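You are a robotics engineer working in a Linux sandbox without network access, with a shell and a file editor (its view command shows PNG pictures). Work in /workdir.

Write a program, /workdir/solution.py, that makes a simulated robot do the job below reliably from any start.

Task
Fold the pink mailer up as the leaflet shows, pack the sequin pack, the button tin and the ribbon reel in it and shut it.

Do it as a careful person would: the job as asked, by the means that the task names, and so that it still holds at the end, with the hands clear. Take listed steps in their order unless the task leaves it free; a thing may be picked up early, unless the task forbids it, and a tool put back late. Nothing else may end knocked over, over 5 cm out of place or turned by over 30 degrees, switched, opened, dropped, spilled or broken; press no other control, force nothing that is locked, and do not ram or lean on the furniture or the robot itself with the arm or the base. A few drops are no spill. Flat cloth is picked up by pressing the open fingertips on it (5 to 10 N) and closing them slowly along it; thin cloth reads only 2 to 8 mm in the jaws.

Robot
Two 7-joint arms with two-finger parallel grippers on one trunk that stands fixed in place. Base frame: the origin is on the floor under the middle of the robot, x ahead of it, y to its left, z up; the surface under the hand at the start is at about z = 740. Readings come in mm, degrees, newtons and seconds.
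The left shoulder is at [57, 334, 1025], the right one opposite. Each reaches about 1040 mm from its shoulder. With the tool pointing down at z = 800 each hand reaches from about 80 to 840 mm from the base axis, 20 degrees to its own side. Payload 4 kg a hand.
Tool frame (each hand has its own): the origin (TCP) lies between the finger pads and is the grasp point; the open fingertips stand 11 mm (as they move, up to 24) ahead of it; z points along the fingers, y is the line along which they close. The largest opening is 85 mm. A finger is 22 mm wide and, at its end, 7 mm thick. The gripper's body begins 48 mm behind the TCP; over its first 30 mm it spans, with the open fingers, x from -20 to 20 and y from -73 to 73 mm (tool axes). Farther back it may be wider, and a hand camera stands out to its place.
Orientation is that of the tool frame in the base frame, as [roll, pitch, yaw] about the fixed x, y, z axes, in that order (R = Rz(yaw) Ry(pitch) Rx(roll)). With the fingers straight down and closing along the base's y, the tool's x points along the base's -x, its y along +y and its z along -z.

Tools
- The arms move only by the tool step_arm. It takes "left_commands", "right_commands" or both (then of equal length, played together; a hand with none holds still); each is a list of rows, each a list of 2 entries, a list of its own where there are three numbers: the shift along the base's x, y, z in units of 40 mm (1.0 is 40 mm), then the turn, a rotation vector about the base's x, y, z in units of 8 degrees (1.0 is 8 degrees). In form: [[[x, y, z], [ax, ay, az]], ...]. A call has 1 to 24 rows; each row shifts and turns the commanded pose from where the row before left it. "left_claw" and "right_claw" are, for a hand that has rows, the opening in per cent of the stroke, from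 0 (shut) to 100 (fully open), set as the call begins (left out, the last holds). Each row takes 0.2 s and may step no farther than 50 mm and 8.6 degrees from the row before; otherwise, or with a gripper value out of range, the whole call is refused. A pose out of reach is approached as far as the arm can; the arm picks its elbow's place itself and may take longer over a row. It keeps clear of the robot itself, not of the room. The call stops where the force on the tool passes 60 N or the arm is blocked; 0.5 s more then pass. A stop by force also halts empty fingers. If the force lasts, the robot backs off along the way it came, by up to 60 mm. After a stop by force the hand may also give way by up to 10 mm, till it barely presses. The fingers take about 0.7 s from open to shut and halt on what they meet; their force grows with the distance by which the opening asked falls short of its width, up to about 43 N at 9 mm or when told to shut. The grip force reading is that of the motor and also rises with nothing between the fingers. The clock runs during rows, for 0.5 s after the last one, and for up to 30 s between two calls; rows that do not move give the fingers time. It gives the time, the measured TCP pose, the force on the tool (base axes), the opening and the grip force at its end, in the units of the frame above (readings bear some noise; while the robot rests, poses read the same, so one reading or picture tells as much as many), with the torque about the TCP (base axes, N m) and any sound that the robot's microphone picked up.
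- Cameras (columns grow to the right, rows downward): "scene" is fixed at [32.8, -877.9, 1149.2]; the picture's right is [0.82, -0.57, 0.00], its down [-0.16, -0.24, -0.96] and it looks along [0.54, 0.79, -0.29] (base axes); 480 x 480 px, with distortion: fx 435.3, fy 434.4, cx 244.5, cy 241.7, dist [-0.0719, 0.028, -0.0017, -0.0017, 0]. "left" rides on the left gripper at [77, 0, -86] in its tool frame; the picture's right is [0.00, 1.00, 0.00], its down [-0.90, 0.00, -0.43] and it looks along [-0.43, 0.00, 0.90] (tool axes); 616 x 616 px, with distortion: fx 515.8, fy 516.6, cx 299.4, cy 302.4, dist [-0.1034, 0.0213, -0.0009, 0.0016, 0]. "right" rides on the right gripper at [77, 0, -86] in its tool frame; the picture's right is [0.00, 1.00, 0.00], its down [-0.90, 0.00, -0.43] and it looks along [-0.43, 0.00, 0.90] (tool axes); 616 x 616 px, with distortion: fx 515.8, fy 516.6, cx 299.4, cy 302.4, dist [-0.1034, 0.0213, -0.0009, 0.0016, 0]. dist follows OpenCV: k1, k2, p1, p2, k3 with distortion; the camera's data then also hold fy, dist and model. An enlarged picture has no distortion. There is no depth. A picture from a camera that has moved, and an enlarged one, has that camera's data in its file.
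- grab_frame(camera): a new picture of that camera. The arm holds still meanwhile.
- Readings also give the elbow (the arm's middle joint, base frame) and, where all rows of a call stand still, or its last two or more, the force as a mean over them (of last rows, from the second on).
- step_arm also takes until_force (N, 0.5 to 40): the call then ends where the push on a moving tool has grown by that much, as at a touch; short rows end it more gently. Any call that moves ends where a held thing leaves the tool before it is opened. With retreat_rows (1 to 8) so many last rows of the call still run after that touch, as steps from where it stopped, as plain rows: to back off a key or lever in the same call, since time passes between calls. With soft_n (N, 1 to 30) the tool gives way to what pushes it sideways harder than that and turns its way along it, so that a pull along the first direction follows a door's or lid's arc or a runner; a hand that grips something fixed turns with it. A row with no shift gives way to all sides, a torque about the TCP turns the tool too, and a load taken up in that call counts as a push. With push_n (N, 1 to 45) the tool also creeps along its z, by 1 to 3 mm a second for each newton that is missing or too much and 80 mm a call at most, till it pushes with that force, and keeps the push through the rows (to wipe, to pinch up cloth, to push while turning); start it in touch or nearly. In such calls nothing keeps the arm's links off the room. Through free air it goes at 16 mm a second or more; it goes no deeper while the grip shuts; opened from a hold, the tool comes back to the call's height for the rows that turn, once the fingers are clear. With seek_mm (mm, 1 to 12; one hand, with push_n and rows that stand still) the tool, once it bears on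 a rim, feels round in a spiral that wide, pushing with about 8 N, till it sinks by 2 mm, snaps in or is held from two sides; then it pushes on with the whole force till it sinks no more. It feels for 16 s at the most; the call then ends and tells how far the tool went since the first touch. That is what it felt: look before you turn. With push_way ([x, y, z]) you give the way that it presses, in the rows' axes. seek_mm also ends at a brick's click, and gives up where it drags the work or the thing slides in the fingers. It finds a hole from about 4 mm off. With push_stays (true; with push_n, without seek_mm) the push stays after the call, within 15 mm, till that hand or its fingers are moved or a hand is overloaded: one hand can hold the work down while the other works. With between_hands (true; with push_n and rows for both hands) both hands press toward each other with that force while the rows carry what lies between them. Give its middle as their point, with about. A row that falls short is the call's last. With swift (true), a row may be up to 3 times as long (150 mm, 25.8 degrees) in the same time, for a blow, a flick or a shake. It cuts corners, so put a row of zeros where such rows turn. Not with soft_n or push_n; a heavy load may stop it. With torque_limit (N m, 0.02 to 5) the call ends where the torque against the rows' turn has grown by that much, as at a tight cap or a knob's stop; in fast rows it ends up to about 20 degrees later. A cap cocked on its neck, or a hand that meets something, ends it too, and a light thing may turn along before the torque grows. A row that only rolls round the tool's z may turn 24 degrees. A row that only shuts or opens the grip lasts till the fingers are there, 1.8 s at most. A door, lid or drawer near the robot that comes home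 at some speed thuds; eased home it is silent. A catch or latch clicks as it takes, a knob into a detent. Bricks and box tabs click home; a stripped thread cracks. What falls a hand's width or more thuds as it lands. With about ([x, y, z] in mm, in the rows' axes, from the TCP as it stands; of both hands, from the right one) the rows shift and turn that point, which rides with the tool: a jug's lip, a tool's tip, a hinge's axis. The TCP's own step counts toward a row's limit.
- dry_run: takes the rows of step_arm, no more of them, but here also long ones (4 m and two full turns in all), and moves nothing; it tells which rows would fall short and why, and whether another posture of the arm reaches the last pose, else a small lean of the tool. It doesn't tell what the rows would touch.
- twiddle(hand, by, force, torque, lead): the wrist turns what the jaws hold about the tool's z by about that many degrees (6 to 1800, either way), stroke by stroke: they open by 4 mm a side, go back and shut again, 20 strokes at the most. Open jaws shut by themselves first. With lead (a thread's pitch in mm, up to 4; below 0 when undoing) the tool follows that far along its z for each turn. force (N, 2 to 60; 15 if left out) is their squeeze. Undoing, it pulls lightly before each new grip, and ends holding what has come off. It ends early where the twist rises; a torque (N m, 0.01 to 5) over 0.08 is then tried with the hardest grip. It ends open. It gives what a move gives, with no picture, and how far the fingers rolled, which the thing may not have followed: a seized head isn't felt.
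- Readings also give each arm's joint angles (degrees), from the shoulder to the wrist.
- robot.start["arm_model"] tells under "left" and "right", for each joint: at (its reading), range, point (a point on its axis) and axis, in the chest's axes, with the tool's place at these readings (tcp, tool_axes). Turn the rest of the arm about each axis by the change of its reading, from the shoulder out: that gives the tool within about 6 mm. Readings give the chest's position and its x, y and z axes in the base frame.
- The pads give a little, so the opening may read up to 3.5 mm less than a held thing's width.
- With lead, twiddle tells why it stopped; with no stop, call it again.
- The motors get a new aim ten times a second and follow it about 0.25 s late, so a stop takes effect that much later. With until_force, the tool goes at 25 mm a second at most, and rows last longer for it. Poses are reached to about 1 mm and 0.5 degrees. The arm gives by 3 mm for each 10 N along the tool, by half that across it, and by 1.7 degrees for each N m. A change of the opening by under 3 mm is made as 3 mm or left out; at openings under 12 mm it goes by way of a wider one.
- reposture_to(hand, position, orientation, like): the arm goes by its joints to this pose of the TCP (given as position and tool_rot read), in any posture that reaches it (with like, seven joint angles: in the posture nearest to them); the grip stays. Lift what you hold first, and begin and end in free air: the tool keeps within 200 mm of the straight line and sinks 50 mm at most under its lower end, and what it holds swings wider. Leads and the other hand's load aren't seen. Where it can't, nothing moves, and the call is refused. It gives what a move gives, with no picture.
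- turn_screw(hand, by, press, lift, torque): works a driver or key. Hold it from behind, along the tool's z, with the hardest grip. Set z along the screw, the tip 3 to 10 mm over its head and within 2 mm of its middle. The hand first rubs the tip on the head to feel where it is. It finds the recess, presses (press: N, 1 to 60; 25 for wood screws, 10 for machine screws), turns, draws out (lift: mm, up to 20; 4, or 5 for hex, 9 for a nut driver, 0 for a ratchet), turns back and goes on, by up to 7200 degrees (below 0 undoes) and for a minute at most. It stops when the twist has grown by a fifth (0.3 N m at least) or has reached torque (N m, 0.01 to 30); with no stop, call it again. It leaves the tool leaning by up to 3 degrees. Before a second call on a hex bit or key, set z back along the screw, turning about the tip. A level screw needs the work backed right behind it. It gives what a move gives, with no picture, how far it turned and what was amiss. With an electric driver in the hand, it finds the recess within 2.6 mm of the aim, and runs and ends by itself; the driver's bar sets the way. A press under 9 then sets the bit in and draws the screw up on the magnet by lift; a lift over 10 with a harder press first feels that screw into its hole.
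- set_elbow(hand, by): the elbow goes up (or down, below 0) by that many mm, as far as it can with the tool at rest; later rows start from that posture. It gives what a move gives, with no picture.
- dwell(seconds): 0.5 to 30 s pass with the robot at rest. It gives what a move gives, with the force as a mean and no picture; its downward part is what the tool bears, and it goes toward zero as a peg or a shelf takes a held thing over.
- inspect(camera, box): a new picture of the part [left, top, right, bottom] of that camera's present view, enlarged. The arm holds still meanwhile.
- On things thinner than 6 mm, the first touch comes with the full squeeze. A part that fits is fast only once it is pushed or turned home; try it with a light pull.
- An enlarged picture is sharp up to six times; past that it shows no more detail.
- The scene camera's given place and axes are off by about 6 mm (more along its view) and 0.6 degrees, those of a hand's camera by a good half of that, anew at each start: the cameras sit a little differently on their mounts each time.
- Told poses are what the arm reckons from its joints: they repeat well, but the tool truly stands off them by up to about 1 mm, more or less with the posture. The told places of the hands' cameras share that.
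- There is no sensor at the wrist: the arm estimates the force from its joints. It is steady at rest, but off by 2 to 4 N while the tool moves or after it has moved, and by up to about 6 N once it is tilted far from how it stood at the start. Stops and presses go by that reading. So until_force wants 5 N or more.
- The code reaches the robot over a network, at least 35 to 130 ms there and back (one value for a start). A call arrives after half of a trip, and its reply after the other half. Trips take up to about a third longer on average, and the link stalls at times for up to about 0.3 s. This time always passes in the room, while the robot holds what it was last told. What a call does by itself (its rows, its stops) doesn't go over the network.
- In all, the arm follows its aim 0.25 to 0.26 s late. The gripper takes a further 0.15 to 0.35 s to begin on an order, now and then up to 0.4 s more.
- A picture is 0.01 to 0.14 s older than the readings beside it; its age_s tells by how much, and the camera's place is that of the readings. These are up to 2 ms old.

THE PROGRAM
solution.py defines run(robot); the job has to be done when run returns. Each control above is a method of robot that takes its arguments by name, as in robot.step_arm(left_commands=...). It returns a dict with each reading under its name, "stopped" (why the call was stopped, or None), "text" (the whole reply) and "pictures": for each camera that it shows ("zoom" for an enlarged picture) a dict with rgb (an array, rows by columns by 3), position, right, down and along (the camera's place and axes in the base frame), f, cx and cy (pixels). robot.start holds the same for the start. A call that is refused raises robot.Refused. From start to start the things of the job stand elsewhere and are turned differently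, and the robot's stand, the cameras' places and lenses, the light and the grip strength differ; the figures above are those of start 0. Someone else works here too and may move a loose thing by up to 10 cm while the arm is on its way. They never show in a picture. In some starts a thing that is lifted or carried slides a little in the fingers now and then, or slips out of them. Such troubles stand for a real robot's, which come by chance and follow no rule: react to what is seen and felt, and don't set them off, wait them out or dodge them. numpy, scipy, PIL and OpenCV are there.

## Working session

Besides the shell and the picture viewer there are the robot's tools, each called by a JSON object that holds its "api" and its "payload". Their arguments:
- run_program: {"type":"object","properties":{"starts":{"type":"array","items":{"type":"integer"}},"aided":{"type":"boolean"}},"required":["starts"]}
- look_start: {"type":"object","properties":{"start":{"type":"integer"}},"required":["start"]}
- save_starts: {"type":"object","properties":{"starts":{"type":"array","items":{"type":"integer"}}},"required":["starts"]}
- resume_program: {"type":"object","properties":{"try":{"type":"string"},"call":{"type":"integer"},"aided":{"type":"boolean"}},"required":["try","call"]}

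Start 0 reads:
time: 0.0
left_position: [516.1, 313.1, 999.8]
left_tool_rot: [180.0, 0.1, -180.0]
left_force: [0.0, 0.0, 0.0]
left_moment: [0.0, 0.0, 0.0]
left_gripper_width: 85.0
left_grasp_force: 0.1
left_joint angles: [-36.1, 37.6, -67.0, 85.7, 34.8, 79.6, 147.2]
left_elbow: [257.9, 485.8, 1362.2]
right_position: [449.8, -94.7, 1055.9]
right_tool_rot: [179.9, 0.1, 179.9]
right_force: [0.0, 0.0, 0.0]
right_moment: [0.0, 0.0, 0.0]
right_gripper_width: 85.0
right_grasp_force: 0.0
right_joint angles: [14.8, 22.2, -24.5, 79.1, 9.1, 80.5, 140.8]
right_elbow: [213.1, -296.0, 1415.0]
chest position: [-0.1, 0.1, 1024.9]
chest axes: [[1.0, 0.0, 0.0], [0.0, 1.0, 0.0], [0.0, 0.0, 1.0]]
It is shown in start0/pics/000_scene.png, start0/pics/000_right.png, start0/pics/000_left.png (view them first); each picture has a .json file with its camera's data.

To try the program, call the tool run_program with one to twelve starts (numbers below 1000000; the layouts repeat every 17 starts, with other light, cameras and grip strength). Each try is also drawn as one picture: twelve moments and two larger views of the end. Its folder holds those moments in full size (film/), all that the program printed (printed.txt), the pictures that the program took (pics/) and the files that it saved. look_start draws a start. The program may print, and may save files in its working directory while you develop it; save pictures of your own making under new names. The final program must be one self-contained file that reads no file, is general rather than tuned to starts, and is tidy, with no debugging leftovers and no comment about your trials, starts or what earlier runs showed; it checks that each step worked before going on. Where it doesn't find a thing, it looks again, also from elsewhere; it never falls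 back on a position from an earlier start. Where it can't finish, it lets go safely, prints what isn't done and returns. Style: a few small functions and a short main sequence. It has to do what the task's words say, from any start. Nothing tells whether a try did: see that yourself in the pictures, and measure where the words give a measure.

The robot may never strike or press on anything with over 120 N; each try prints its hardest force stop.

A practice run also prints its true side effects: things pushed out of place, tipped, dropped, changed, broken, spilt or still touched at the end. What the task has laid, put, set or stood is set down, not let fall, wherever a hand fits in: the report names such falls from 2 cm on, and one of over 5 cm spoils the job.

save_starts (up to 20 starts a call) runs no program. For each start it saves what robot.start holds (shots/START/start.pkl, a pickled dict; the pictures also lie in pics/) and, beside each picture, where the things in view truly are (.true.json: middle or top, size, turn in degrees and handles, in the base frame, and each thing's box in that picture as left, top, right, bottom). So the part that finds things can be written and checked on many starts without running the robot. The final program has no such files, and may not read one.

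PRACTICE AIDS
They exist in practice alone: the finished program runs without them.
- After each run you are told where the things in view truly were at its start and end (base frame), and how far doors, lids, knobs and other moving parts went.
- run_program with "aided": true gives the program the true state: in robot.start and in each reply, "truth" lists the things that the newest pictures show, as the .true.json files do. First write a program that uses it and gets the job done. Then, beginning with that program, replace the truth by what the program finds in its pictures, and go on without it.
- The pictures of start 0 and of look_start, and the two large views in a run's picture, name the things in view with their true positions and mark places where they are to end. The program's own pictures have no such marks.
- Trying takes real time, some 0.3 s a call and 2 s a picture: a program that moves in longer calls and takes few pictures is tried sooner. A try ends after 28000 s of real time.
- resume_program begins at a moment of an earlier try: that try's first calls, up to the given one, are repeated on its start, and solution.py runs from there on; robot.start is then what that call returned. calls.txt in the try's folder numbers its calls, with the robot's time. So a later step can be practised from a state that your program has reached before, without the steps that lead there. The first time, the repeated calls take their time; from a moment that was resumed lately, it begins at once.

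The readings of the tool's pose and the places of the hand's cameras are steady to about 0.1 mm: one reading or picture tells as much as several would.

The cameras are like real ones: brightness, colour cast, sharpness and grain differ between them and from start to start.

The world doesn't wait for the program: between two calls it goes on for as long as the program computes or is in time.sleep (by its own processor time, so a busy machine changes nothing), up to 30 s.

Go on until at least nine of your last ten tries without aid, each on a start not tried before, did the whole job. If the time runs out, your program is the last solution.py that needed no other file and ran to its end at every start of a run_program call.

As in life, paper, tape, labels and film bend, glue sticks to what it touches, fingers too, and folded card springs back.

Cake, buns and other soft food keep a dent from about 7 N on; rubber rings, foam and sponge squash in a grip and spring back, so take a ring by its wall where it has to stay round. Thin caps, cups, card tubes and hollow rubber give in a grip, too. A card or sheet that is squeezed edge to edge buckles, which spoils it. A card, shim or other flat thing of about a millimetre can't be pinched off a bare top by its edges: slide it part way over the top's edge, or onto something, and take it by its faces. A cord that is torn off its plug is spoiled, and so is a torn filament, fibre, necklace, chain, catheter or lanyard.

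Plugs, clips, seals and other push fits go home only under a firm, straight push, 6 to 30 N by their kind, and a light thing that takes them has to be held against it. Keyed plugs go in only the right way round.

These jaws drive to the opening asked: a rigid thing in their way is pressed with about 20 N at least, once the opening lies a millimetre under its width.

```bash
cd /workdir; ls -laR . | head -50; for f in start0/pics/*.json; do echo $f; cat $f; echo; done; nproc; free -g; python3 -c "import cv2, scipy, numpy; print(cv2.__version__, scipy.__version__, numpy.__version__)"
```

```text
.:
total 16
drwxr-xr-x  4 agent agent 4096 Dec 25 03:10 .
drwxr-xr-x 22 root  root  4096 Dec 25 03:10 ..
drwxr-xr-x  2 agent agent 4096 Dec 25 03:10 pics
drwxr-xr-x  3 agent agent 4096 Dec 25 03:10 start0

./pics:
total 8
drwxr-xr-x 2 agent agent 4096 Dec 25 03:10 .
drwxr-xr-x 4 agent agent 4096 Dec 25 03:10 ..

./start0:
total 12
drwxr-xr-x 3 agent agent 4096 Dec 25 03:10 .
drwxr-xr-x 4 agent agent 4096 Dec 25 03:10 ..
drwxr-xr-x 2 agent agent 4096 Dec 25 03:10 pics

./start0/pics:
total 1208
drwxr-xr-x 2 agent agent   4096 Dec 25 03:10 .
drwxr-xr-x 3 agent agent   4096 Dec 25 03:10 ..
-rw-r--r-- 1 agent agent    272 Jan  1  1970 000_left.json
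-rw-r--r-- 1 agent agent 387658 Jan  1  1970 000_left.png
-rw-r--r-- 1 agent agent    272 Jan  1  1970 000_right.json
-rw-r--r-- 1 agent agent 471391 Jan  1  1970 000_right.png
-rw-r--r-- 1 agent agent    275 Jan  1  1970 000_scene.json
-rw-r--r-- 1 agent agent 351484 Jan  1  1970 000_scene.png
start0/pics/000_left.json
{"position": [438.8, 312.9, 1086.3], "right": [-0.0007, 1.0, 0.0002], "down": [0.9026, 0.0005, 0.4305], "along": [0.4305, 0.0005, -0.9026], "f": 515.8, "cx": 299.4, "cy": 302.4, "fy": 516.6, "dist": [-0.1034, 0.0213, -0.0009, 0.0016, 0], "model": "radial", "age_s": 0.051}
start0/pics/000_right.json
{"position": [371.8, -94.9, 1142.6], "right": [0.0012, 1.0, 0.0023], "down": [0.9027, -0.0021, 0.4304], "along": [0.4304, 0.0016, -0.9027], "f": 515.8, "cx": 299.4, "cy": 302.4, "fy": 516.6, "dist": [-0.1034, 0.0213, -0.0009, 0.0016, 0], "model": "radial", "age_s": 0.044}
start0/pics/000_scene.json
{"position": [32.8, -877.9, 1149.2], "right": [0.8241, -0.5665, 0.0], "down": [-0.1639, -0.2384, -0.9572], "along": [0.5423, 0.7888, -0.2893], "f": 435.3, "cx": 244.5, "cy": 241.7, "fy": 434.4, "dist": [-0.0719, 0.028, -0.0017, -0.0017, 0], "model": "radial", "age_s": 0.122}
2
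               total        used        free      shared  buff/cache   available
Mem:               3           0           3           0           0           3
Swap:              0           0           0
4.12.0 1.16.1 2.3.5
```

View /workdir/start0/pics/000_scene.png

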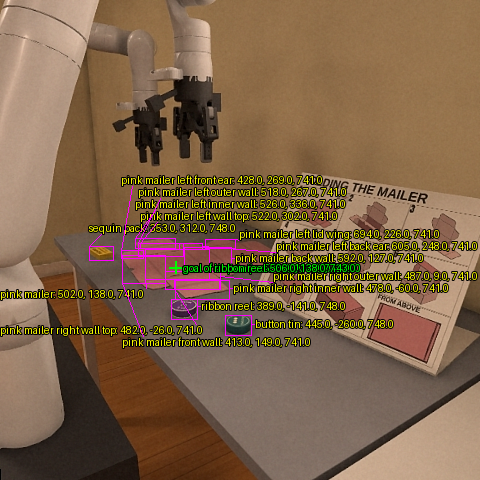

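View /workdir/start0/pics/000_right.png

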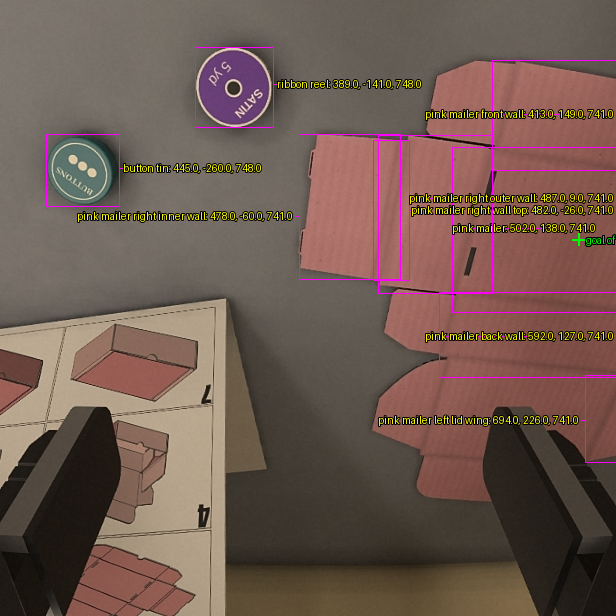

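View /workdir/start0/pics/000_left.png

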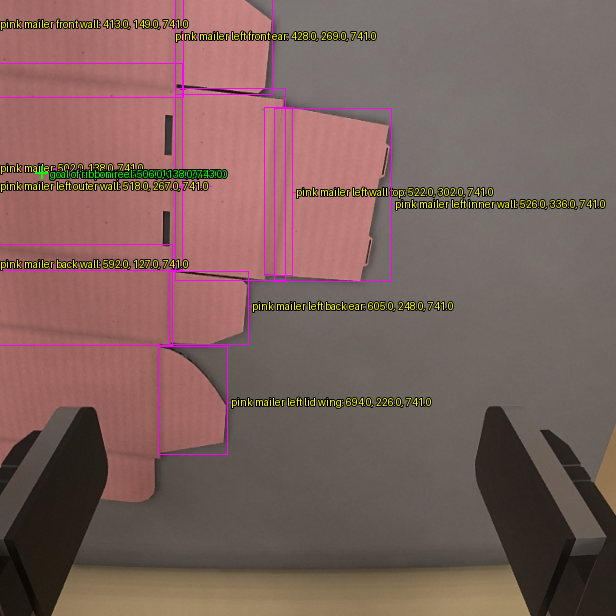

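{"api": "save_starts", "payload": {"starts": [0,1,2,3,4,5,6,7,8,9,10,11,12,13,14,15,16]}}

```text
shots/0: start.pkl, pics/000_scene.true.json, pics/000_right.true.json, pics/000_left.true.json
shots/1: start.pkl, pics/000_scene.true.json, pics/000_right.true.json, pics/000_left.true.json
shots/2: start.pkl, pics/000_scene.true.json, pics/000_right.true.json, pics/000_left.true.json
shots/3: start.pkl, pics/000_scene.true.json, pics/000_right.true.json, pics/000_left.true.json
shots/4: start.pkl, pics/000_scene.true.json, pics/000_right.true.json, pics/000_left.true.json
shots/5: start.pkl, pics/000_scene.true.json, pics/000_right.true.json, pics/000_left.true.json
shots/6: start.pkl, pics/000_scene.true.json, pics/000_right.true.json, pics/000_left.true.json
shots/7: start.pkl, pics/000_scene.true.json, pics/000_right.true.json, pics/000_left.true.json
shots/8: start.pkl, pics/000_scene.true.json, pics/000_right.true.json, pics/000_left.true.json
shots/9: start.pkl, pics/000_scene.true.json, pics/000_right.true.json, pics/000_left.true.json
shots/10: start.pkl, pics/000_scene.true.json, pics/000_right.true.json, pics/000_left.true.json
shots/11: start.pkl, pics/000_scene.true.json, pics/000_right.true.json, pics/000_left.true.json
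shots/12: start.pkl, pics/000_scene.true.json, pics/000_right.true.json, pics/000_left.true.json
shots/13: start.pkl, pics/000_scene.true.json, pics/000_right.true.json, pics/000_left.true.json
shots/14: start.pkl, pics/000_scene.true.json, pics/000_right.true.json, pics/000_left.true.json
shots/15: start.pkl, pics/000_scene.true.json, pics/000_right.true.json, pics/000_left.true.json
shots/16: start.pkl, pics/000_scene.true.json, pics/000_right.true.json, pics/000_left.true.json
```

```bash
cd /workdir; ls -R shots/0; cat shots/0/pics/000_scene.true.json; python3 -c "
import pickle,pprint
s=pickle.load(open('shots/0/start.pkl','rb'))
for k,v in s.items():
    if k=='pictures':
        for c,p in v.items(): print(c,{a:(b.shape if a=='rgb' else b) for a,b in p.items()})
    else: print(k,v)
"
```

```text
shots/0:
pics
start.pkl

shots/0/pics:
000_left.json
000_left.png
000_left.true.json
000_right.json
000_right.png
000_right.true.json
000_scene.json
000_scene.png
000_scene.true.json
{"time_s": 0.0, "things": [{"name": "pink mailer", "centre": [502.0, 138.0, 741.0], "size": [196.0, 118.0, 3.0], "yaw": -97.0, "tilt": 0, "foot_top_z": [740.0, 743.0], "box": [145, 249, 209, 279]}, {"name": "sequin pack", "centre": [353.0, 312.0, 748.0], "size": [75.0, 40.0, 16.0], "yaw": 96.0, "tilt": 0, "foot_top_z": [740.0, 756.0], "box": [89, 246, 113, 260]}, {"name": "pink mailer inside", "top": [506.0, 138.0, 743.0], "size": [152.0, 91.0], "yaw": -97.0}, {"name": "button tin", "centre": [445.0, -260.0, 748.0], "size": [51.0, 51.0, 17.0], "yaw": -128.0, "tilt": 0, "foot_top_z": [740.0, 757.0], "box": [225, 315, 251, 335]}, {"name": "ribbon reel", "centre": [389.0, -141.0, 748.0], "size": [52.0, 52.0, 17.0], "yaw": -46.0, "tilt": 0, "foot_top_z": [740.0, 757.0], "box": [171, 299, 197, 319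]}, {"name": "pink mailer left wall top", "centre": [522.0, 302.0, 741.0], "moves": "turns", "axis": [0.99, -0.12, 0.0], "pivot": [522.0, 298.0, 741.0], "now": 0.0, "shut_open": [90.0, 0.0], "box": [140, 243, 175, 248]}, {"name": "pink mailer left inner wall", "centre": [526.0, 336.0, 741.0], "handles": [[529.0, 359.0, 741.0]], "moves": "turns", "axis": [0.99, -0.12, 0.0], "pivot": [522.0, 305.0, 741.0], "now": 0.0, "shut_open": [90.0, 0.0], "box": [135, 238, 175, 248]}, {"name": "pink mailer left outer wall", "centre": [518.0, 267.0, 741.0], "moves": "turns", "axis": [0.99, -0.12, 0.0], "pivot": [514.0, 236.0, 741.0], "now": -0.0, "shut_open": [90.0, 0.0], "box": [138, 243, 183, 256]}, {"name": "pink mailer left front ear", "centre": [428.0, 269.0, 741.0], "handles": [[435.0, 289.0, 741.0]], "moves": "turns", "axis": [0.99, -0.12, 0.0], "pivot": [423.0, 243.0, 741.0], "now": -0.0, "shut_open": [90.0, 0.0], "box": [121, 250, 143, 258]}, {"name": "pink mailer left back ear", "centre": [605.0, 248.0, 741.0], "handles": [[604.0, 269.0, 741.0]], "moves": "turns", "axis": [0.99, -0.12, 0.0], "pivot": [604.0, 221.0, 741.0], "now": 0.0, "shut_open": [90.0, 0.0], "box": [179, 243, 202, 249]}, {"name": "pink mailer right inner wall", "centre": [478.0, -60.0, 741.0], "handles": [[476.0, -83.0, 741.0]], "moves": "turns", "axis": [-0.99, 0.12, 0.0], "pivot": [482.0, -29.0, 741.0], "now": 0.0, "shut_open": [90.0, 0.0], "box": [175, 280, 229, 299]}, {"name": "pink mailer right wall top", "centre": [482.0, -26.0, 741.0], "moves": "turns", "axis": [-0.99, 0.12, 0.0], "pivot": [483.0, -22.0, 741.0], "now": 0.0, "shut_open": [90.0, 0.0], "box": [174, 279, 219, 289]}, {"name": "pink mailer front wall", "centre": [413.0, 149.0, 741.0], "moves": "turns", "axis": [0.12, 0.99, 0.0], "pivot": [444.0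, 145.0, 741.0], "now": 0.0, "shut_open": [90.0, 0.0], "box": [122, 255, 165, 283]}, {"name": "pink mailer left lid wing", "centre": [694.0, 226.0, 741.0], "handles": [[709.0, 247.0, 741.0]], "moves": "turns", "axis": [0.99, -0.12, 0.0], "pivot": [689.0, 203.0, 741.0], "now": 0.0, "shut_open": [90.0, 0.0], "box": [205, 239, 235, 248]}, {"name": "pink mailer back wall", "centre": [592.0, 127.0, 741.0], "moves": "turns", "axis": [-0.12, -0.99, 0.0], "pivot": [561.0, 131.0, 741.0], "now": -0.0, "shut_open": [90.0, 0.0], "box": [184, 247, 231, 271]}, {"name": "pink mailer right outer wall", "centre": [487.0, 9.0, 741.0], "moves": "turns", "axis": [-0.99, 0.12, 0.0], "pivot": [490.0, 41.0, 741.0], "now": -0.0, "shut_open": [90.0, 0.0], "box": [165, 271, 220, 289]}]}stopped None
text time: 0.0
left_position: [516.1, 313.1, 999.8]
left_tool_rot: [180.0, 0.1, -180.0]
left_force: [0.0, 0.0, 0.0]
left_moment: [0.0, 0.0, 0.0]
left_gripper_width: 85.0
left_grasp_force: 0.1
left_joint angles: [-36.1, 37.6, -67.0, 85.7, 34.8, 79.6, 147.2]
left_elbow: [257.9, 485.8, 1362.2]
right_position: [449.8, -94.7, 1055.9]
right_tool_rot: [179.9, 0.1, 179.9]
right_force: [0.0, 0.0, 0.0]
right_moment: [0.0, 0.0, 0.0]
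right_gripper_width: 85.0
right_grasp_force: 0.0
right_joint angles: [14.8, 22.2, -24.5, 79.1, 9.1, 80.5, 140.8]
right_elbow: [213.1, -296.0, 1415.0]
chest position: [-0.1, 0.1, 1024.9]
chest axes: [[1.0, 0.0, 0.0], [0.0, 1.0, 0.0], [0.0, 0.0, 1.0]]
time 0.0
left_position [516.1, 313.1, 999.8]
left_tool_rot [180.0, 0.1, -180.0]
left_force [0.0, 0.0, 0.0]
left_moment [0.0, 0.0, 0.0]
left_gripper_width 85.0
left_grasp_force 0.1
left_joint angles [-36.1, 37.6, -67.0, 85.7, 34.8, 79.6, 147.2]
left_elbow [257.9, 485.8, 1362.2]
right_position [449.8, -94.7, 1055.9]
right_tool_rot [179.9, 0.1, 179.9]
right_force [0.0, 0.0, 0.0]
right_moment [0.0, 0.0, 0.0]
right_gripper_width 85.0
right_grasp_force 0.0
right_joint angles [14.8, 22.2, -24.5, 79.1, 9.1, 80.5, 140.8]
right_elbow [213.1, -296.0, 1415.0]
chest position [-0.1, 0.1, 1024.9]
chest axes [[1.0, 0.0, 0.0], [0.0, 1.0, 0.0], [0.0, 0.0, 1.0]]
scene {'position': array([  32.8, -877.9, 1149.2]), 'right': array([ 0.8241, -0.5665,  0.    ]), 'down': array([-0.1639, -0.2384, -0.9572]), 'along': array([ 0.5423,  0.7888, -0.2893]), 'f': 435.3, 'cx': 244.5, 'cy': 241.7, 'fy': 434.4, 'dist': array([-0.0719,  0.028 , -0.0017, -0.0017,  0.    ]), 'model': 'radial', 'age_s': 0.122, 'rgb': (480, 480, 3)}
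right {'position': array([ 371.8,  -94.9, 1142.6]), 'right': array([0.0012, 1.    , 0.0023]), 'down': array([ 0.9027, -0.0021,  0.4304]), 'along': array([ 0.4304,  0.0016, -0.9027]), 'f': 515.8, 'cx': 299.4, 'cy': 302.4, 'fy': 516.6, 'dist': array([-0.1034,  0.0213, -0.0009,  0.0016,  0.    ]), 'model': 'radial', 'age_s': 0.044, 'rgb': (616, 616, 3)}
left {'position': array([ 438.8,  312.9, 1086.3]), 'right': array([-7.e-04,  1.e+00,  2.e-04]), 'down': array([9.026e-01, 5.000e-04, 4.305e-01]), 'along': array([ 4.305e-01,  5.000e-04, -9.026e-01]), 'f': 515.8, 'cx': 299.4, 'cy': 302.4, 'fy': 516.6, 'dist': array([-0.1034,  0.0213, -0.0009,  0.0016,  0.    ]), 'model': 'radial', 'age_s': 0.051, 'rgb': (616, 616, 3)}
arm_model {'left': {'at': [-36.1, 37.57, -66.99, 85.73, 34.78, 79.62, 147.18], 'range': [[-175.0, 175.0], [-126.0, 126.0], [-175.0, 175.0], [2.0, 145.0], [-175.0, 175.0], [-117.0, 117.0], [-175.0, 175.0]], 'point': [[60.0, 330.0, -128.4], [56.8, 334.3, 0.0], [156.7, 415.1, 166.7], [258.1, 485.9, 337.1], [428.2, 370.1, 303.4], [515.7, 313.5, 284.5], [515.8, 313.2, 117.0]], 'axis': [[0.0, 0.0, -1.0], [-0.5891, 0.808, 0.0], [0.4927, 0.3592, 0.7926], [0.3592, 0.7457, -0.5612], [0.8271, -0.5329, -0.1787], [0.5417, 0.8406, 0.0], [0.0012, -0.0008, -1.0]], 'slides': [False, False, False, False, False, False, False], 'tcp': [516.0, 313.1, -25.0], 'tool_axes': [[-1.0, -0.0004, -0.0012], [-0.0004, 1.0, -0.0008], [0.0012, -0.0008, -1.0]]}, 'right': {'at': [14.76, 22.17, -24.45, 79.13, 9.08, 80.54, 140.83], 'range': [[-175.0, 175.0], [-126.0, 126.0], [-175.0, 175.0], [2.0, 145.0], [-175.0, 175.0], [-117.0, 117.0], [-175.0, 175.0]], 'point': [[60.0, -330.0, -128.4], [61.4, -335.2, 0.0], [139.8, -321.1, 194.8], [212.7, -295.9, 390.7], [368.5, -161.3, 357.7], [449.5, -95.3, 340.5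], [449.5, -94.9, 173.0]], 'axis': [[0.0, 0.0, 1.0], [-0.2547, 0.967, 0.0], [-0.3649, -0.0961, -0.9261], [-0.6025, 0.7827, 0.1562], [-0.7659, -0.6221, 0.1627], [-0.6304, 0.7763, 0.0005], [-0.001, -0.0014, 1.0]], 'slides': [False, False, False, False, False, False, False], 'tcp': [449.7, -94.7, 31.0], 'tool_axes': [[-1.0, 0.0015, -0.0009], [0.0015, 1.0, 0.0014], [0.001, 0.0014, -1.0]]}}
```

```bash
cd /workdir; mkdir -p dev; python3 -c "
import cv2,numpy as np
ims=[cv2.imread(f'shots/{i}/pics/000_scene.png') for i in range(17)]
ims=[cv2.resize(im[100:440],None,fx=0.8,fy=0.8,interpolation=cv2.INTER_AREA) for im in ims]
ims+= [np.zeros_like(ims[0])]*3
cv2.imwrite('dev/all_scene.png',np.vstack([np.hstack(ims[r*4:r*4+4]) for r in range(5)]))
"
```

```text
(no output)
```

View /workdir/dev/all_scene.png

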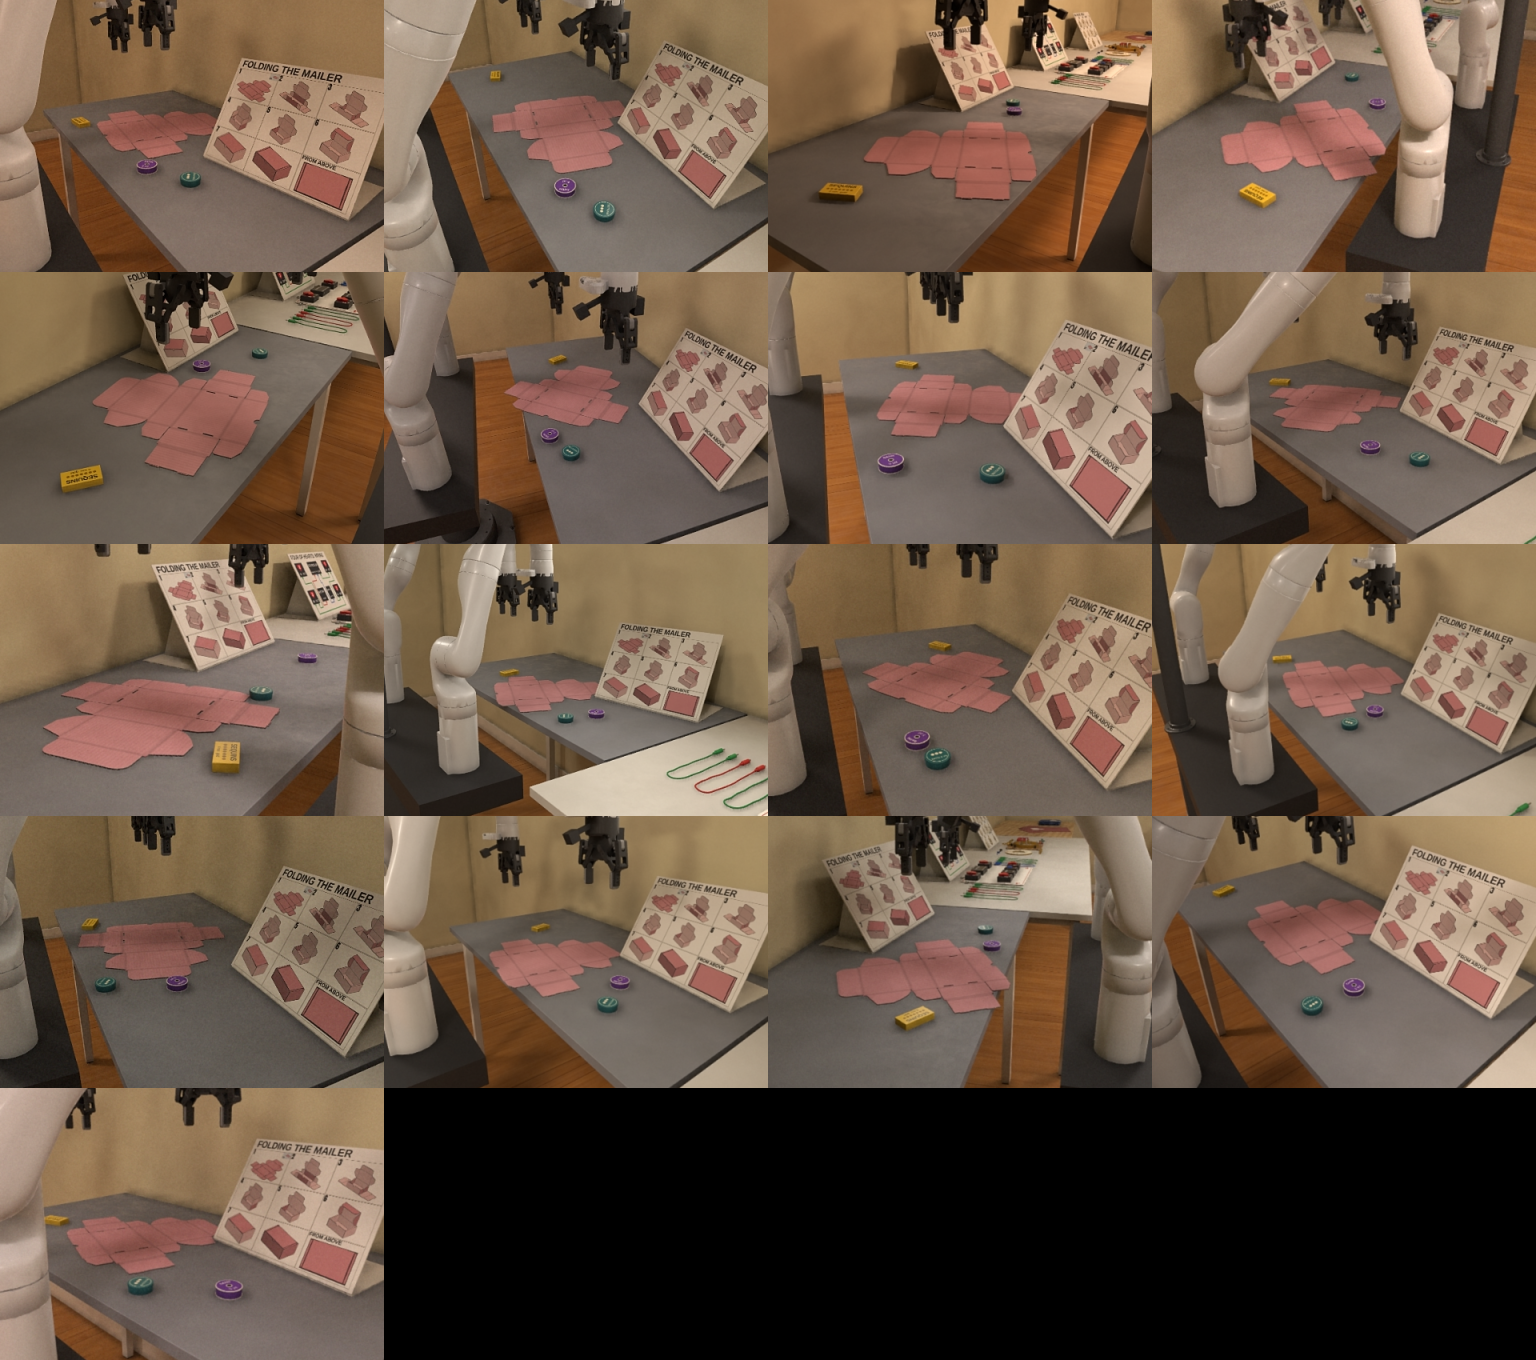

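```bash
cd /workdir; python3 -c "
import json,pickle
names=set()
for i in range(17):
    T={}
    for c in ['scene','left','right']:
        for t in json.load(open(f'shots/{i}/pics/000_{c}.true.json'))['things']:
            T[t['name']]=t; names.add(t['name'])
    s=pickle.load(open(f'shots/{i}/start.pkl','rb'))
    print('---',i, s['left_position'],s['right_position'], s['chest position'])
    for n in ['pink mailer','sequin pack','button tin','ribbon reel']:
        if n in T: print('  ',n,T[n]['centre'],T[n]['size'],T[n]['yaw'],T[n]['foot_top_z'])
    for n in T:
        if 'pivot' in T[n] and n.split('mailer ')[-1] in('back wall','lid','left wall top'): print('  ',n,T[n]['centre'],T[n]['pivot'],T[n]['axis'],T[n]['now'])
        elif 'mailer' not in n and n not in ['sequin pack','button tin','ribbon reel']: print('  ',n,T[n].get('centre'),T[n].get('size'),T[n].get('yaw'))
print(names)
"
```

```text
--- 0 [516.1, 313.1, 999.8] [449.8, -94.7, 1055.9] [-0.1, 0.1, 1024.9]
   pink mailer [502.0, 138.0, 741.0] [196.0, 118.0, 3.0] -97.0 [740.0, 743.0]
   sequin pack [353.0, 312.0, 748.0] [75.0, 40.0, 16.0] 96.0 [740.0, 756.0]
   button tin [445.0, -260.0, 748.0] [51.0, 51.0, 17.0] -128.0 [740.0, 757.0]
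   ribbon reel [389.0, -141.0, 748.0] [52.0, 52.0, 17.0] -46.0 [740.0, 757.0]
   pink mailer left wall top [522.0, 302.0, 741.0] [522.0, 298.0, 741.0] [0.99, -0.12, 0.0] 0.0
   pink mailer back wall [592.0, 127.0, 741.0] [561.0, 131.0, 741.0] [-0.12, -0.99, 0.0] -0.0
--- 1 [503.7, 203.4, 1021.6] [488.7, -237.5, 1040.7] [-0.1, 0.0, 1024.8]
   pink mailer [551.0, 77.0, 741.0] [196.0, 118.0, 3.0] 165.0 [740.0, 743.0]
   sequin pack [450.0, 492.0, 748.0] [75.0, 40.0, 16.0] -110.0 [740.0, 756.0]
   button tin [433.0, -359.0, 748.0] [51.0, 51.0, 17.0] -130.0 [740.0, 757.0]
   ribbon reel [392.0, -248.0, 748.0] [52.0, 52.0, 17.0] 143.0 [740.0, 757.0]
   pink mailer lid [505.0, -96.0, 741.0] [520.0, -41.0, 741.0] [-0.97, 0.26, 0.0] -0.0
   leaflet [770.0, -274.0, 873.0] [420.0, 193.0, 265.0] -93.0
--- 2 [455.1, 297.3, 1040.0] [507.0, -195.0, 975.4] [-0.1, -0.0, 1024.9]
   pink mailer [493.0, 138.0, 741.0] [196.0, 118.0, 3.0] -61.0 [740.0, 743.0]
   sequin pack [626.0, 483.0, 748.0] [75.0, 40.0, 16.0] -155.0 [740.0, 756.0]
   button tin [616.0, -294.0, 748.0] [51.0, 51.0, 17.0] 105.0 [740.0, 757.0]
   ribbon reel [567.0, -201.0, 748.0] [52.0, 52.0, 17.0] 65.0 [740.0, 757.0]
   pink mailer left wall top [413.0, 283.0, 741.0] [415.0, 280.0, 741.0] [0.88, 0.48, 0.0] 0.0
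   pink mailer back wall [572.0, 182.0, 741.0] [544.0, 167.0, 741.0] [0.48, -0.88, 0.0] -0.0
--- 3 [488.9, 237.4, 1015.8] [493.0, -228.3, 996.5] [-0.0, -0.2, 1024.8]
   pink mailer [386.0, 39.0, 741.0] [196.0, 118.0, 3.0] -50.0 [740.0, 743.0]
   sequin pack [411.0, 376.0, 748.0] [75.0, 40.0, 16.0] -15.0 [740.0, 756.0]
   button tin [488.0, -383.0, 748.0] [51.0, 51.0, 17.0] -92.0 [740.0, 757.0]
   ribbon reel [326.0, -193.0, 748.0] [52.0, 52.0, 17.0] 113.0 [740.0, 757.0]
   pink mailer lid [523.0, 155.0, 741.0] [479.0, 118.0, 741.0] [0.65, -0.76, 0.0] -0.0
   leaflet [715.0, -311.0, 873.0] [420.0, 193.0, 265.0] -92.0
   pink mailer back wall [455.0, 97.0, 741.0] [431.0, 77.0, 741.0] [0.65, -0.76, 0.0] -0.0
--- 4 [521.9, 151.3, 1016.8] [423.7, -178.0, 1064.9] [0.1, 0.0, 1024.7]
   pink mailer [565.0, -21.0, 741.0] [196.0, 118.0, 3.0] -78.0 [740.0, 743.0]
   sequin pack [630.0, 325.0, 748.0] [75.0, 40.0, 16.0] 54.0 [740.0, 756.0]
   button tin [616.0, -397.0, 748.0] [51.0, 51.0, 17.0] -35.0 [740.0, 757.0]
   ribbon reel [716.0, -214.0, 748.0] [52.0, 52.0, 17.0] 41.0 [740.0, 757.0]
   pink mailer left wall top [531.0, 140.0, 741.0] [531.0, 137.0, 741.0] [0.98, 0.21, 0.0] 0.0
   pink mailer back wall [653.0, -2.0, 741.0] [622.0, -9.0, 741.0] [0.21, -0.98, 0.0] -0.0
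--- 5 [518.5, 163.2, 1016.5] [524.4, -397.9, 1051.7] [-0.1, -0.1, 1024.9]
   pink mailer [478.0, -63.0, 741.0] [196.0, 118.0, 3.0] -44.0 [740.0, 743.0]
   sequin pack [541.0, 281.0, 748.0] [75.0, 40.0, 16.0] -155.0 [740.0, 756.0]
   button tin [423.0, -355.0, 748.0] [51.0, 51.0, 17.0] -60.0 [740.0, 757.0]
   ribbon reel [384.0, -262.0, 748.0] [52.0, 52.0, 17.0] 114.0 [740.0, 757.0]
   pink mailer lid [603.0, 66.0, 741.0] [563.0, 25.0, 741.0] [0.72, -0.7, 0.0] -0.0
   pink mailer back wall [541.0, 2.0, 741.0] [519.0, -21.0, 741.0] [0.72, -0.7, 0.0] -0.0
   pink mailer left wall top [359.0, 52.0, 741.0] [362.0, 49.0, 741.0] [0.7, 0.72, 0.0] 0.0
   leaflet [817.0, -388.0, 873.0] [420.0, 193.0, 265.0] -90.0
--- 6 [494.5, 226.3, 1021.2] [453.1, -81.4, 1024.6] [-0.1, 0.0, 1024.8]
   pink mailer [458.0, 122.0, 741.0] [196.0, 118.0, 3.0] -114.0 [740.0, 743.0]
   sequin pack [465.0, 469.0, 748.0] [75.0, 40.0, 16.0] 137.0 [740.0, 756.0]
   button tin [476.0, -306.0, 748.0] [51.0, 51.0, 17.0] -144.0 [740.0, 757.0]
   ribbon reel [294.0, -208.0, 748.0] [52.0, 52.0, 17.0] 9.0 [740.0, 757.0]
   pink mailer left wall top [524.0, 273.0, 741.0] [523.0, 270.0, 741.0] [0.92, -0.4, 0.0] 0.0
--- 7 [506.1, 197.7, 1018.2] [557.7, -286.7, 973.4] [-0.1, 0.0, 1024.8]
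   pink mailer [597.0, 58.0, 741.0] [196.0, 118.0, 3.0] 128.0 [740.0, 743.0]
   sequin pack [522.0, 323.0, 748.0] [75.0, 40.0, 16.0] 134.0 [740.0, 756.0]
   button tin [483.0, -467.0, 748.0] [51.0, 51.0, 17.0] 8.0 [740.0, 757.0]
   ribbon reel [429.0, -342.0, 748.0] [52.0, 52.0, 17.0] 82.0 [740.0, 757.0]
   leaflet [750.0, -406.0, 873.0] [420.0, 193.0, 265.0] -98.0
   pink mailer back wall [525.0, 2.0, 741.0] [550.0, 22.0, 741.0] [-0.61, 0.79, 0.0] -0.0
--- 8 [499.0, 214.8, 1060.3] [504.5, -201.9, 976.9] [-0.1, 0.2, 1024.8]
   pink mailer [564.0, 41.0, 741.0] [196.0, 118.0, 3.0] 11.0 [740.0, 743.0]
   sequin pack [321.0, 197.0, 748.0] [75.0, 40.0, 16.0] 119.0 [740.0, 756.0]
   button tin [415.0, -100.0, 748.0] [51.0, 51.0, 17.0] -74.0 [740.0, 757.0]
   ribbon reel [446.0, -438.0, 748.0] [52.0, 52.0, 17.0] -155.0 [740.0, 757.0]
   pink mailer lid [530.0, 217.0, 741.0] [541.0, 161.0, 741.0] [0.98, 0.19, 0.0] -0.0
   leaflet [725.0, -396.0, 873.0] [420.0, 193.0, 265.0] -92.0
   pink mailer left wall top [402.0, 10.0, 741.0] [405.0, 11.0, 741.0] [-0.19, 0.98, 0.0] 0.0
   pink mailer back wall [547.0, 130.0, 741.0] [553.0, 99.0, 741.0] [0.98, 0.19, 0.0] -0.0
--- 9 [493.0, 228.6, 1041.1] [450.7, -90.7, 1053.9] [0.0, 0.1, 1024.6]
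   pink mailer [518.0, 134.0, 742.0] [196.0, 118.0, 3.0] -113.0 [740.0, 743.0]
   sequin pack [586.0, 413.0, 748.0] [75.0, 40.0, 16.0] 8.0 [740.0, 756.0]
   button tin [462.0, -208.0, 748.0] [51.0, 51.0, 17.0] -126.0 [740.0, 757.0]
   ribbon reel [567.0, -233.0, 748.0] [52.0, 52.0, 17.0] 110.0 [740.0, 757.0]
   pink mailer left wall top [582.0, 286.0, 742.0] [581.0, 283.0, 742.0] [0.92, -0.39, 0.0] 0.0
   pink mailer back wall [602.0, 99.0, 742.0] [573.0, 112.0, 742.0] [-0.39, -0.92, 0.0] 0.0
--- 10 [453.5, 78.1, 1069.9] [475.6, -263.2, 1076.3] [0.0, 0.1, 1024.7]
   pink mailer [447.0, -32.0, 741.0] [196.0, 118.0, 3.0] -57.0 [740.0, 743.0]
   sequin pack [580.0, 270.0, 748.0] [75.0, 40.0, 16.0] 122.0 [740.0, 756.0]
   button tin [343.0, -387.0, 748.0] [51.0, 51.0, 17.0] -178.0 [740.0, 757.0]
   ribbon reel [325.0, -310.0, 748.0] [52.0, 52.0, 17.0] 119.0 [740.0, 757.0]
   pink mailer back wall [523.0, 18.0, 741.0] [496.0, 0.0, 741.0] [0.54, -0.84, 0.0] -0.0
   pink mailer left wall top [357.0, 107.0, 741.0] [359.0, 104.0, 741.0] [0.84, 0.54, 0.0] 0.0
   leaflet [704.0, -387.0, 873.0] [420.0, 193.0, 265.0] -97.0
   pink mailer lid [597.0, 66.0, 741.0] [549.0, 35.0, 741.0] [0.54, -0.84, 0.0] -0.0
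--- 11 [501.7, 208.8, 1058.9] [487.4, -241.8, 1055.1] [0.1, -0.1, 1024.8]
   pink mailer [435.0, 40.0, 741.0] [196.0, 118.0, 3.0] -103.0 [740.0, 743.0]
   sequin pack [408.0, 338.0, 748.0] [75.0, 40.0, 16.0] 160.0 [740.0, 756.0]
   button tin [372.0, -260.0, 748.0] [51.0, 51.0, 17.0] -61.0 [740.0, 757.0]
   ribbon reel [478.0, -236.0, 748.0] [52.0, 52.0, 17.0] 131.0 [740.0, 757.0]
   pink mailer left wall top [472.0, 201.0, 741.0] [471.0, 197.0, 741.0] [0.97, -0.23, 0.0] 0.0
   leaflet [726.0, -382.0, 873.0] [420.0, 193.0, 265.0] -89.0
--- 12 [504.7, 201.7, 1038.1] [424.2, -178.4, 1067.8] [0.1, -0.0, 1025.0]
   pink mailer [489.0, 87.0, 741.0] [196.0, 118.0, 3.0] 165.0 [740.0, 743.0]
   sequin pack [324.0, 274.0, 748.0] [75.0, 40.0, 16.0] 64.0 [740.0, 756.0]
   button tin [273.0, -185.0, 748.0] [51.0, 51.0, 17.0] 52.0 [740.0, 757.0]
   ribbon reel [433.0, -253.0, 748.0] [52.0, 52.0, 17.0] -156.0 [740.0, 757.0]
   pink mailer lid [441.0, -86.0, 741.0] [456.0, -31.0, 741.0] [-0.96, 0.26, 0.0] -0.0
   pink mailer back wall [465.0, -1.0, 741.0] [473.0, 30.0, 741.0] [-0.96, 0.26, 0.0] -0.0
--- 13 [456.4, 56.5, 983.8] [484.5, -397.5, 1034.9] [0.1, -0.1, 1024.9]
   pink mailer [450.0, -106.0, 741.0] [196.0, 118.0, 3.0] -99.0 [740.0, 743.0]
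   sequin pack [648.0, 205.0, 748.0] [75.0, 40.0, 16.0] -165.0 [740.0, 756.0]
   button tin [464.0, -458.0, 748.0] [51.0, 51.0, 17.0] -153.0 [740.0, 757.0]
   ribbon reel [568.0, -389.0, 748.0] [52.0, 52.0, 17.0] 111.0 [740.0, 757.0]
   pink mailer left wall top [475.0, 57.0, 741.0] [475.0, 53.0, 741.0] [0.99, -0.15, 0.0] 0.0
   pink mailer back wall [539.0, -120.0, 741.0] [508.0, -115.0, 741.0] [-0.15, -0.99, 0.0] -0.0
--- 14 [494.5, 225.2, 1057.3] [558.7, -284.9, 979.6] [-0.1, -0.1, 1024.7]
   pink mailer [470.0, 36.0, 741.0] [196.0, 118.0, 3.0] -60.0 [740.0, 743.0]
   sequin pack [475.0, 312.0, 748.0] [75.0, 40.0, 16.0] 57.0 [740.0, 756.0]
   button tin [443.0, -291.0, 748.0] [51.0, 51.0, 17.0] 111.0 [740.0, 757.0]
   ribbon reel [395.0, -147.0, 748.0] [52.0, 52.0, 17.0] -130.0 [740.0, 757.0]
   leaflet [787.0, -248.0, 873.0] [420.0, 193.0, 265.0] -98.0
   pink mailer left wall top [387.0, 179.0, 741.0] [389.0, 176.0, 741.0] [0.86, 0.5, 0.0] 0.0
   pink mailer back wall [548.0, 82.0, 741.0] [521.0, 66.0, 741.0] [0.5, -0.86, 0.0] -0.0
--- 15 [496.4, 220.3, 974.5] [491.2, -234.2, 1062.1] [-0.0, 0.0, 1024.9]
   pink mailer [530.0, -3.0, 741.0] [196.0, 118.0, 3.0] -94.0 [740.0, 743.0]
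   sequin pack [460.0, 423.0, 748.0] [75.0, 40.0, 16.0] 19.0 [740.0, 756.0]
   button tin [371.0, -319.0, 748.0] [51.0, 51.0, 17.0] 6.0 [740.0, 757.0]
   ribbon reel [487.0, -328.0, 748.0] [52.0, 52.0, 17.0] 5.0 [740.0, 757.0]
   pink mailer left wall top [542.0, 161.0, 741.0] [541.0, 158.0, 741.0] [1.0, -0.07, 0.0] 0.0
--- 16 [488.6, 238.0, 1040.8] [492.3, -229.8, 1062.6] [0.1, -0.0, 1024.6]
   pink mailer [511.0, 93.0, 741.0] [196.0, 118.0, 3.0] -108.0 [740.0, 743.0]
   sequin pack [467.0, 370.0, 748.0] [75.0, 40.0, 16.0] 110.0 [740.0, 756.0]
   button tin [361.0, -182.0, 748.0] [51.0, 51.0, 17.0] -154.0 [740.0, 757.0]
   ribbon reel [467.0, -316.0, 748.0] [52.0, 52.0, 17.0] -16.0 [740.0, 757.0]
   pink mailer left wall top [564.0, 249.0, 741.0] [562.0, 246.0, 741.0] [0.95, -0.32, 0.0] 0.0
   leaflet [747.0, -305.0, 873.0] [420.0, 193.0, 265.0] -100.0
   pink mailer back wall [598.0, 64.0, 741.0] [567.0, 74.0, 741.0] [-0.32, -0.95, 0.0] -0.0
{'pink mailer right inner wall', 'pink mailer left front ear', 'pink mailer right back ear', 'pink mailer front wall', 'pink mailer right outer wall', 'pink mailer left lid wing', 'pink mailer right lid wing', 'leaflet', 'button tin', 'pink mailer right wall top', 'pink mailer left inner wall', 'pink mailer left outer wall', 'pink mailer left wall top', 'pink mailer tuck flap', 'pink mailer back wall', 'pink mailer', 'pink mailer right front ear', 'pink mailer inside', 'pink mailer lid', 'sequin pack', 'pink mailer left back ear', 'ribbon reel'}
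```

```bash
cd /workdir; cat > solution.py <<'EOF'
import numpy as np, pickle
def run(robot):
    s=robot.start
    r=robot.inspect(camera='scene', box=[250,160,480,390])
    r=robot.inspect(camera='scene', box=[280,175,400,295])
    r=robot.inspect(camera='scene', box=[360,185,480,305])
    r=robot.inspect(camera='scene', box=[255,230,375,350])
    r=robot.inspect(camera='scene', box=[340,250,460,370])
    print(r['text'])
    print({k:(v if k!='pictures' else {c:{a:(b.shape if a=='rgb' else b) for a,b in p.items()} for c,p in v.items()}) for k,v in r.items()})
    # left hand above the mailer
    r=robot.step_arm(right_commands=[[[0,-0.5,0.1],[0,0,0]]]*6,left_commands=[[[0,-0.73,0.3],[0,0,0]]]*6)
    print(r['text'])
    print(r.keys(), r['pictures'].keys())
    r=robot.grab_frame(camera='left')
    for b in ([0,0,308,308],[308,0,616,308],[150,200,458,508],[150,0,458,308]):
        robot.inspect(camera='left',box=b)
    for t in r['truth']: print(t)
EOF
```

```text
(no output)
```

{"api": "run_program", "payload": {"starts": [0], "aided": true}}

```text
start 0: the program ran to its end; ended at 2 s after 11 calls; force stops 0; side effects: none; picture: runs/002_start0/film.png
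truly, at the start (base frame, mm): pink mailer middle [502.0, 138.0, 741.0], turned -97.0 degrees; sequin pack middle [353.0, 312.0, 748.0], turned 96.0 degrees; pink mailer inside top [506.0, 138.0, 743.0], turned -97.0 degrees; button tin middle [445.0, -260.0, 748.0], turned -128.0 degrees; ribbon reel middle [389.0, -141.0, 748.0], turned -46.0 degrees; pink mailer left wall top middle [522.0, 302.0, 741.0], turned to 0.0 degrees (shut 90.0, open 0.0); pink mailer left inner wall middle [526.0, 336.0, 741.0], turned to 0.0 degrees (shut 90.0, open 0.0); pink mailer left outer wall middle [518.0, 267.0, 741.0], turned to -0.0 degrees (shut 90.0, open 0.0); pink mailer left front ear middle [428.0, 269.0, 741.0], turned to -0.0 degrees (shut 90.0, open 0.0); pink mailer left back ear middle [605.0, 248.0, 741.0], turned to 0.0 degrees (shut 90.0, open 0.0); pink mailer right inner wall middle [478.0, -60.0, 741.0], turned to 0.0 degrees (shut 90.0, open 0.0); pink mailer right wall top middle [482.0, -26.0, 741.0], turned to 0.0 degrees (shut 90.0, open 0.0); pink mailer front wall middle [413.0, 149.0, 741.0], turned to 0.0 degrees (shut 90.0, open 0.0); pink mailer left lid wing middle [694.0, 226.0, 741.0], turned to 0.0 degrees (shut 90.0, open 0.0); pink mailer back wall middle [592.0, 127.0, 741.0], turned to -0.0 degrees (shut 90.0, open 0.0); pink mailer right outer wall middle [487.0, 9.0, 741.0], turned to -0.0 degrees (shut 90.0, open 0.0)
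truly, at the end (base frame, mm): pink mailer middle [502.0, 138.0, 741.0], turned -97.0 degrees; sequin pack middle [353.0, 312.0, 748.0], turned 96.0 degrees; pink mailer inside top [506.0, 138.0, 743.0], turned -97.0 degrees; button tin middle [445.0, -260.0, 748.0], turned -128.0 degrees; ribbon reel middle [389.0, -141.0, 748.0], turned -46.0 degrees; pink mailer back wall middle [592.0, 127.0, 741.0], turned to -0.0 degrees (shut 90.0, open 0.0); pink mailer front wall middle [413.0, 149.0, 741.0], turned to 0.0 degrees (shut 90.0, open 0.0); pink mailer left outer wall middle [518.0, 267.0, 741.0], turned to -0.0 degrees (shut 90.0, open 0.0); pink mailer right outer wall middle [487.0, 9.0, 741.0], turned to -0.0 degrees (shut 90.0, open 0.0); pink mailer left back ear middle [605.0, 248.0, 741.0], turned to 0.0 degrees (shut 90.0, open 0.0); pink mailer right back ear middle [576.0, 7.0, 741.0], turned to 0.0 degrees (shut 90.0, open 0.0); pink mailer left front ear middle [428.0, 269.0, 741.0], turned to -0.0 degrees (shut 90.0, open 0.0); leaflet middle [679.0, -352.0, 873.0], turned -82.0 degrees; pink mailer right front ear middle [399.0, 28.0, 741.0], turned to -0.0 degrees (shut 90.0, open 0.0); pink mailer left wall top middle [522.0, 302.0, 741.0], turned to 0.0 degrees (shut 90.0, open 0.0); pink mailer lid middle [680.0, 117.0, 741.0], turned to -0.0 degrees (shut 90.0, open 0.0)
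truly, parts that move: pink mailer left wall top turns from 90 (shut) to 0 (open) degrees: 0 at the start, 0 to 0 on the way, 0 at the end; pink mailer left inner wall turns from 90 (shut) to 0 (open) degrees: 0 at the start, 0 to 0 on the way, 0 at the end; pink mailer left outer wall turns from 90 (shut) to 0 (open) degrees: -0 at the start, -0 to -0 on the way, -0 at the end; pink mailer left front ear turns from 90 (shut) to 0 (open) degrees: -0 at the start, -0 to -0 on the way, -0 at the end; pink mailer left back ear turns from 90 (shut) to 0 (open) degrees: 0 at the start, 0 to 0 on the way, 0 at the end; pink mailer right inner wall turns from 90 (shut) to 0 (open) degrees: 0 at the start, 0 to 0 on the way, 0 at the end; pink mailer right wall top turns from 90 (shut) to 0 (open) degrees: 0 at the start, 0 to 0 on the way, 0 at the end; pink mailer front wall turns from 90 (shut) to 0 (open) degrees: 0 at the start, 0 to 0 on the way, 0 at the end
op': [506.0, 138.0, 743.0], 'size': [152.0, 91.0], 'yaw': -97.0}
{'name': 'button tin', 'centre': [445.0, -260.0, 748.0], 'size': [51.0, 51.0, 17.0], 'yaw': -128.0, 'tilt': 0, 'foot_top_z': [740.0, 757.0]}
{'name': 'ribbon reel', 'centre': [389.0, -141.0, 748.0], 'size': [52.0, 52.0, 17.0], 'yaw': -46.0, 'tilt': 0, 'foot_top_z': [740.0, 757.0]}
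{'name': 'pink mailer back wall', 'centre': [592.0, 127.0, 741.0], 'moves': 'turns', 'axis': [-0.12, -0.99, 0.0], 'pivot': [561.0, 131.0, 741.0], 'now': -0.0, 'shut_open': [90.0, 0.0]}
{'name': 'pink mailer front wall', 'centre': [413.0, 149.0, 741.0], 'moves': 'turns', 'axis': [0.12, 0.99, 0.0], 'pivot': [444.0, 145.0, 741.0], 'now': 0.0, 'shut_open': [90.0, 0.0]}
{'name': 'pink mailer left outer wall', 'centre': [518.0, 267.0, 741.0], 'moves': 'turns', 'axis': [0.99, -0.12, 0.0], 'pivot': [514.0, 236.0, 741.0], 'now': -0.0, 'shut_open': [90.0, 0.0]}
{'name': 'pink mailer right outer wall', 'centre': [487.0, 9.0, 741.0], 'moves': 'turns', 'axis': [-0.99, 0.12, 0.0], 'pivot': [490.0, 41.0, 741.0], 'now': -0.0, 'shut_open': [90.0, 0.0]}
{'name': 'pink mailer left back ear', 'centre': [605.0, 248.0, 741.0], 'handles': [[604.0, 269.0, 741.0]], 'moves': 'turns', 'axis': [0.99, -0.12, 0.0], 'pivot': [604.0, 221.0, 741.0], 'now': 0.0, 'shut_open': [90.0, 0.0]}
{'name': 'pink mailer right back ear', 'centre': [576.0, 7.0, 741.0], 'handles': [[570.0, -13.0, 741.0]], 'moves': 'turns', 'axis': [-0.99, 0.12, 0.0], 'pivot': [581.0, 33.0, 741.0], 'now': 0.0, 'shut_open': [90.0, 0.0]}
{'name': 'pink mailer left front ear', 'centre': [428.0, 269.0, 741.0], 'handles': [[435.0, 289.0, 741.0]], 'moves': 'turns', 'axis': [0.99, -0.12, 0.0], 'pivot': [423.0, 243.0, 741.0], 'now': -0.0, 'shut_open': [90.0, 0.0]}
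{'name': 'pink mailer right front ear', 'centre': [399.0, 28.0, 741.0], 'handles': [[401.0, 7.0, 741.0]], 'moves': 'turns', 'axis': [-0.99, 0.12, 0.0], 'pivot': [400.0, 55.0, 741.0], 'now': -0.0, 'shut_open': [90.0, 0.0]}
{'name': 'leaflet', 'centre': [679.0, -352.0, 873.0], 'size': [420.0, 193.0, 265.0], 'yaw': -82.0, 'tilt': 0, 'foot_top_z': [740.0, 1005.0]}
{'name': 'pink mailer left wall top', 'centre': [522.0, 302.0, 741.0], 'moves': 'turns', 'axis': [0.99, -0.12, 0.0], 'pivot': [522.0, 298.0, 741.0], 'now': 0.0, 'shut_open': [90.0, 0.0]}
{'name': 'pink mailer right wall top', 'centre': [482.0, -26.0, 741.0], 'moves': 'turns', 'axis': [-0.99, 0.12, 0.0], 'pivot': [483.0, -22.0, 741.0], 'now': 0.0, 'shut_open': [90.0, 0.0]}
```

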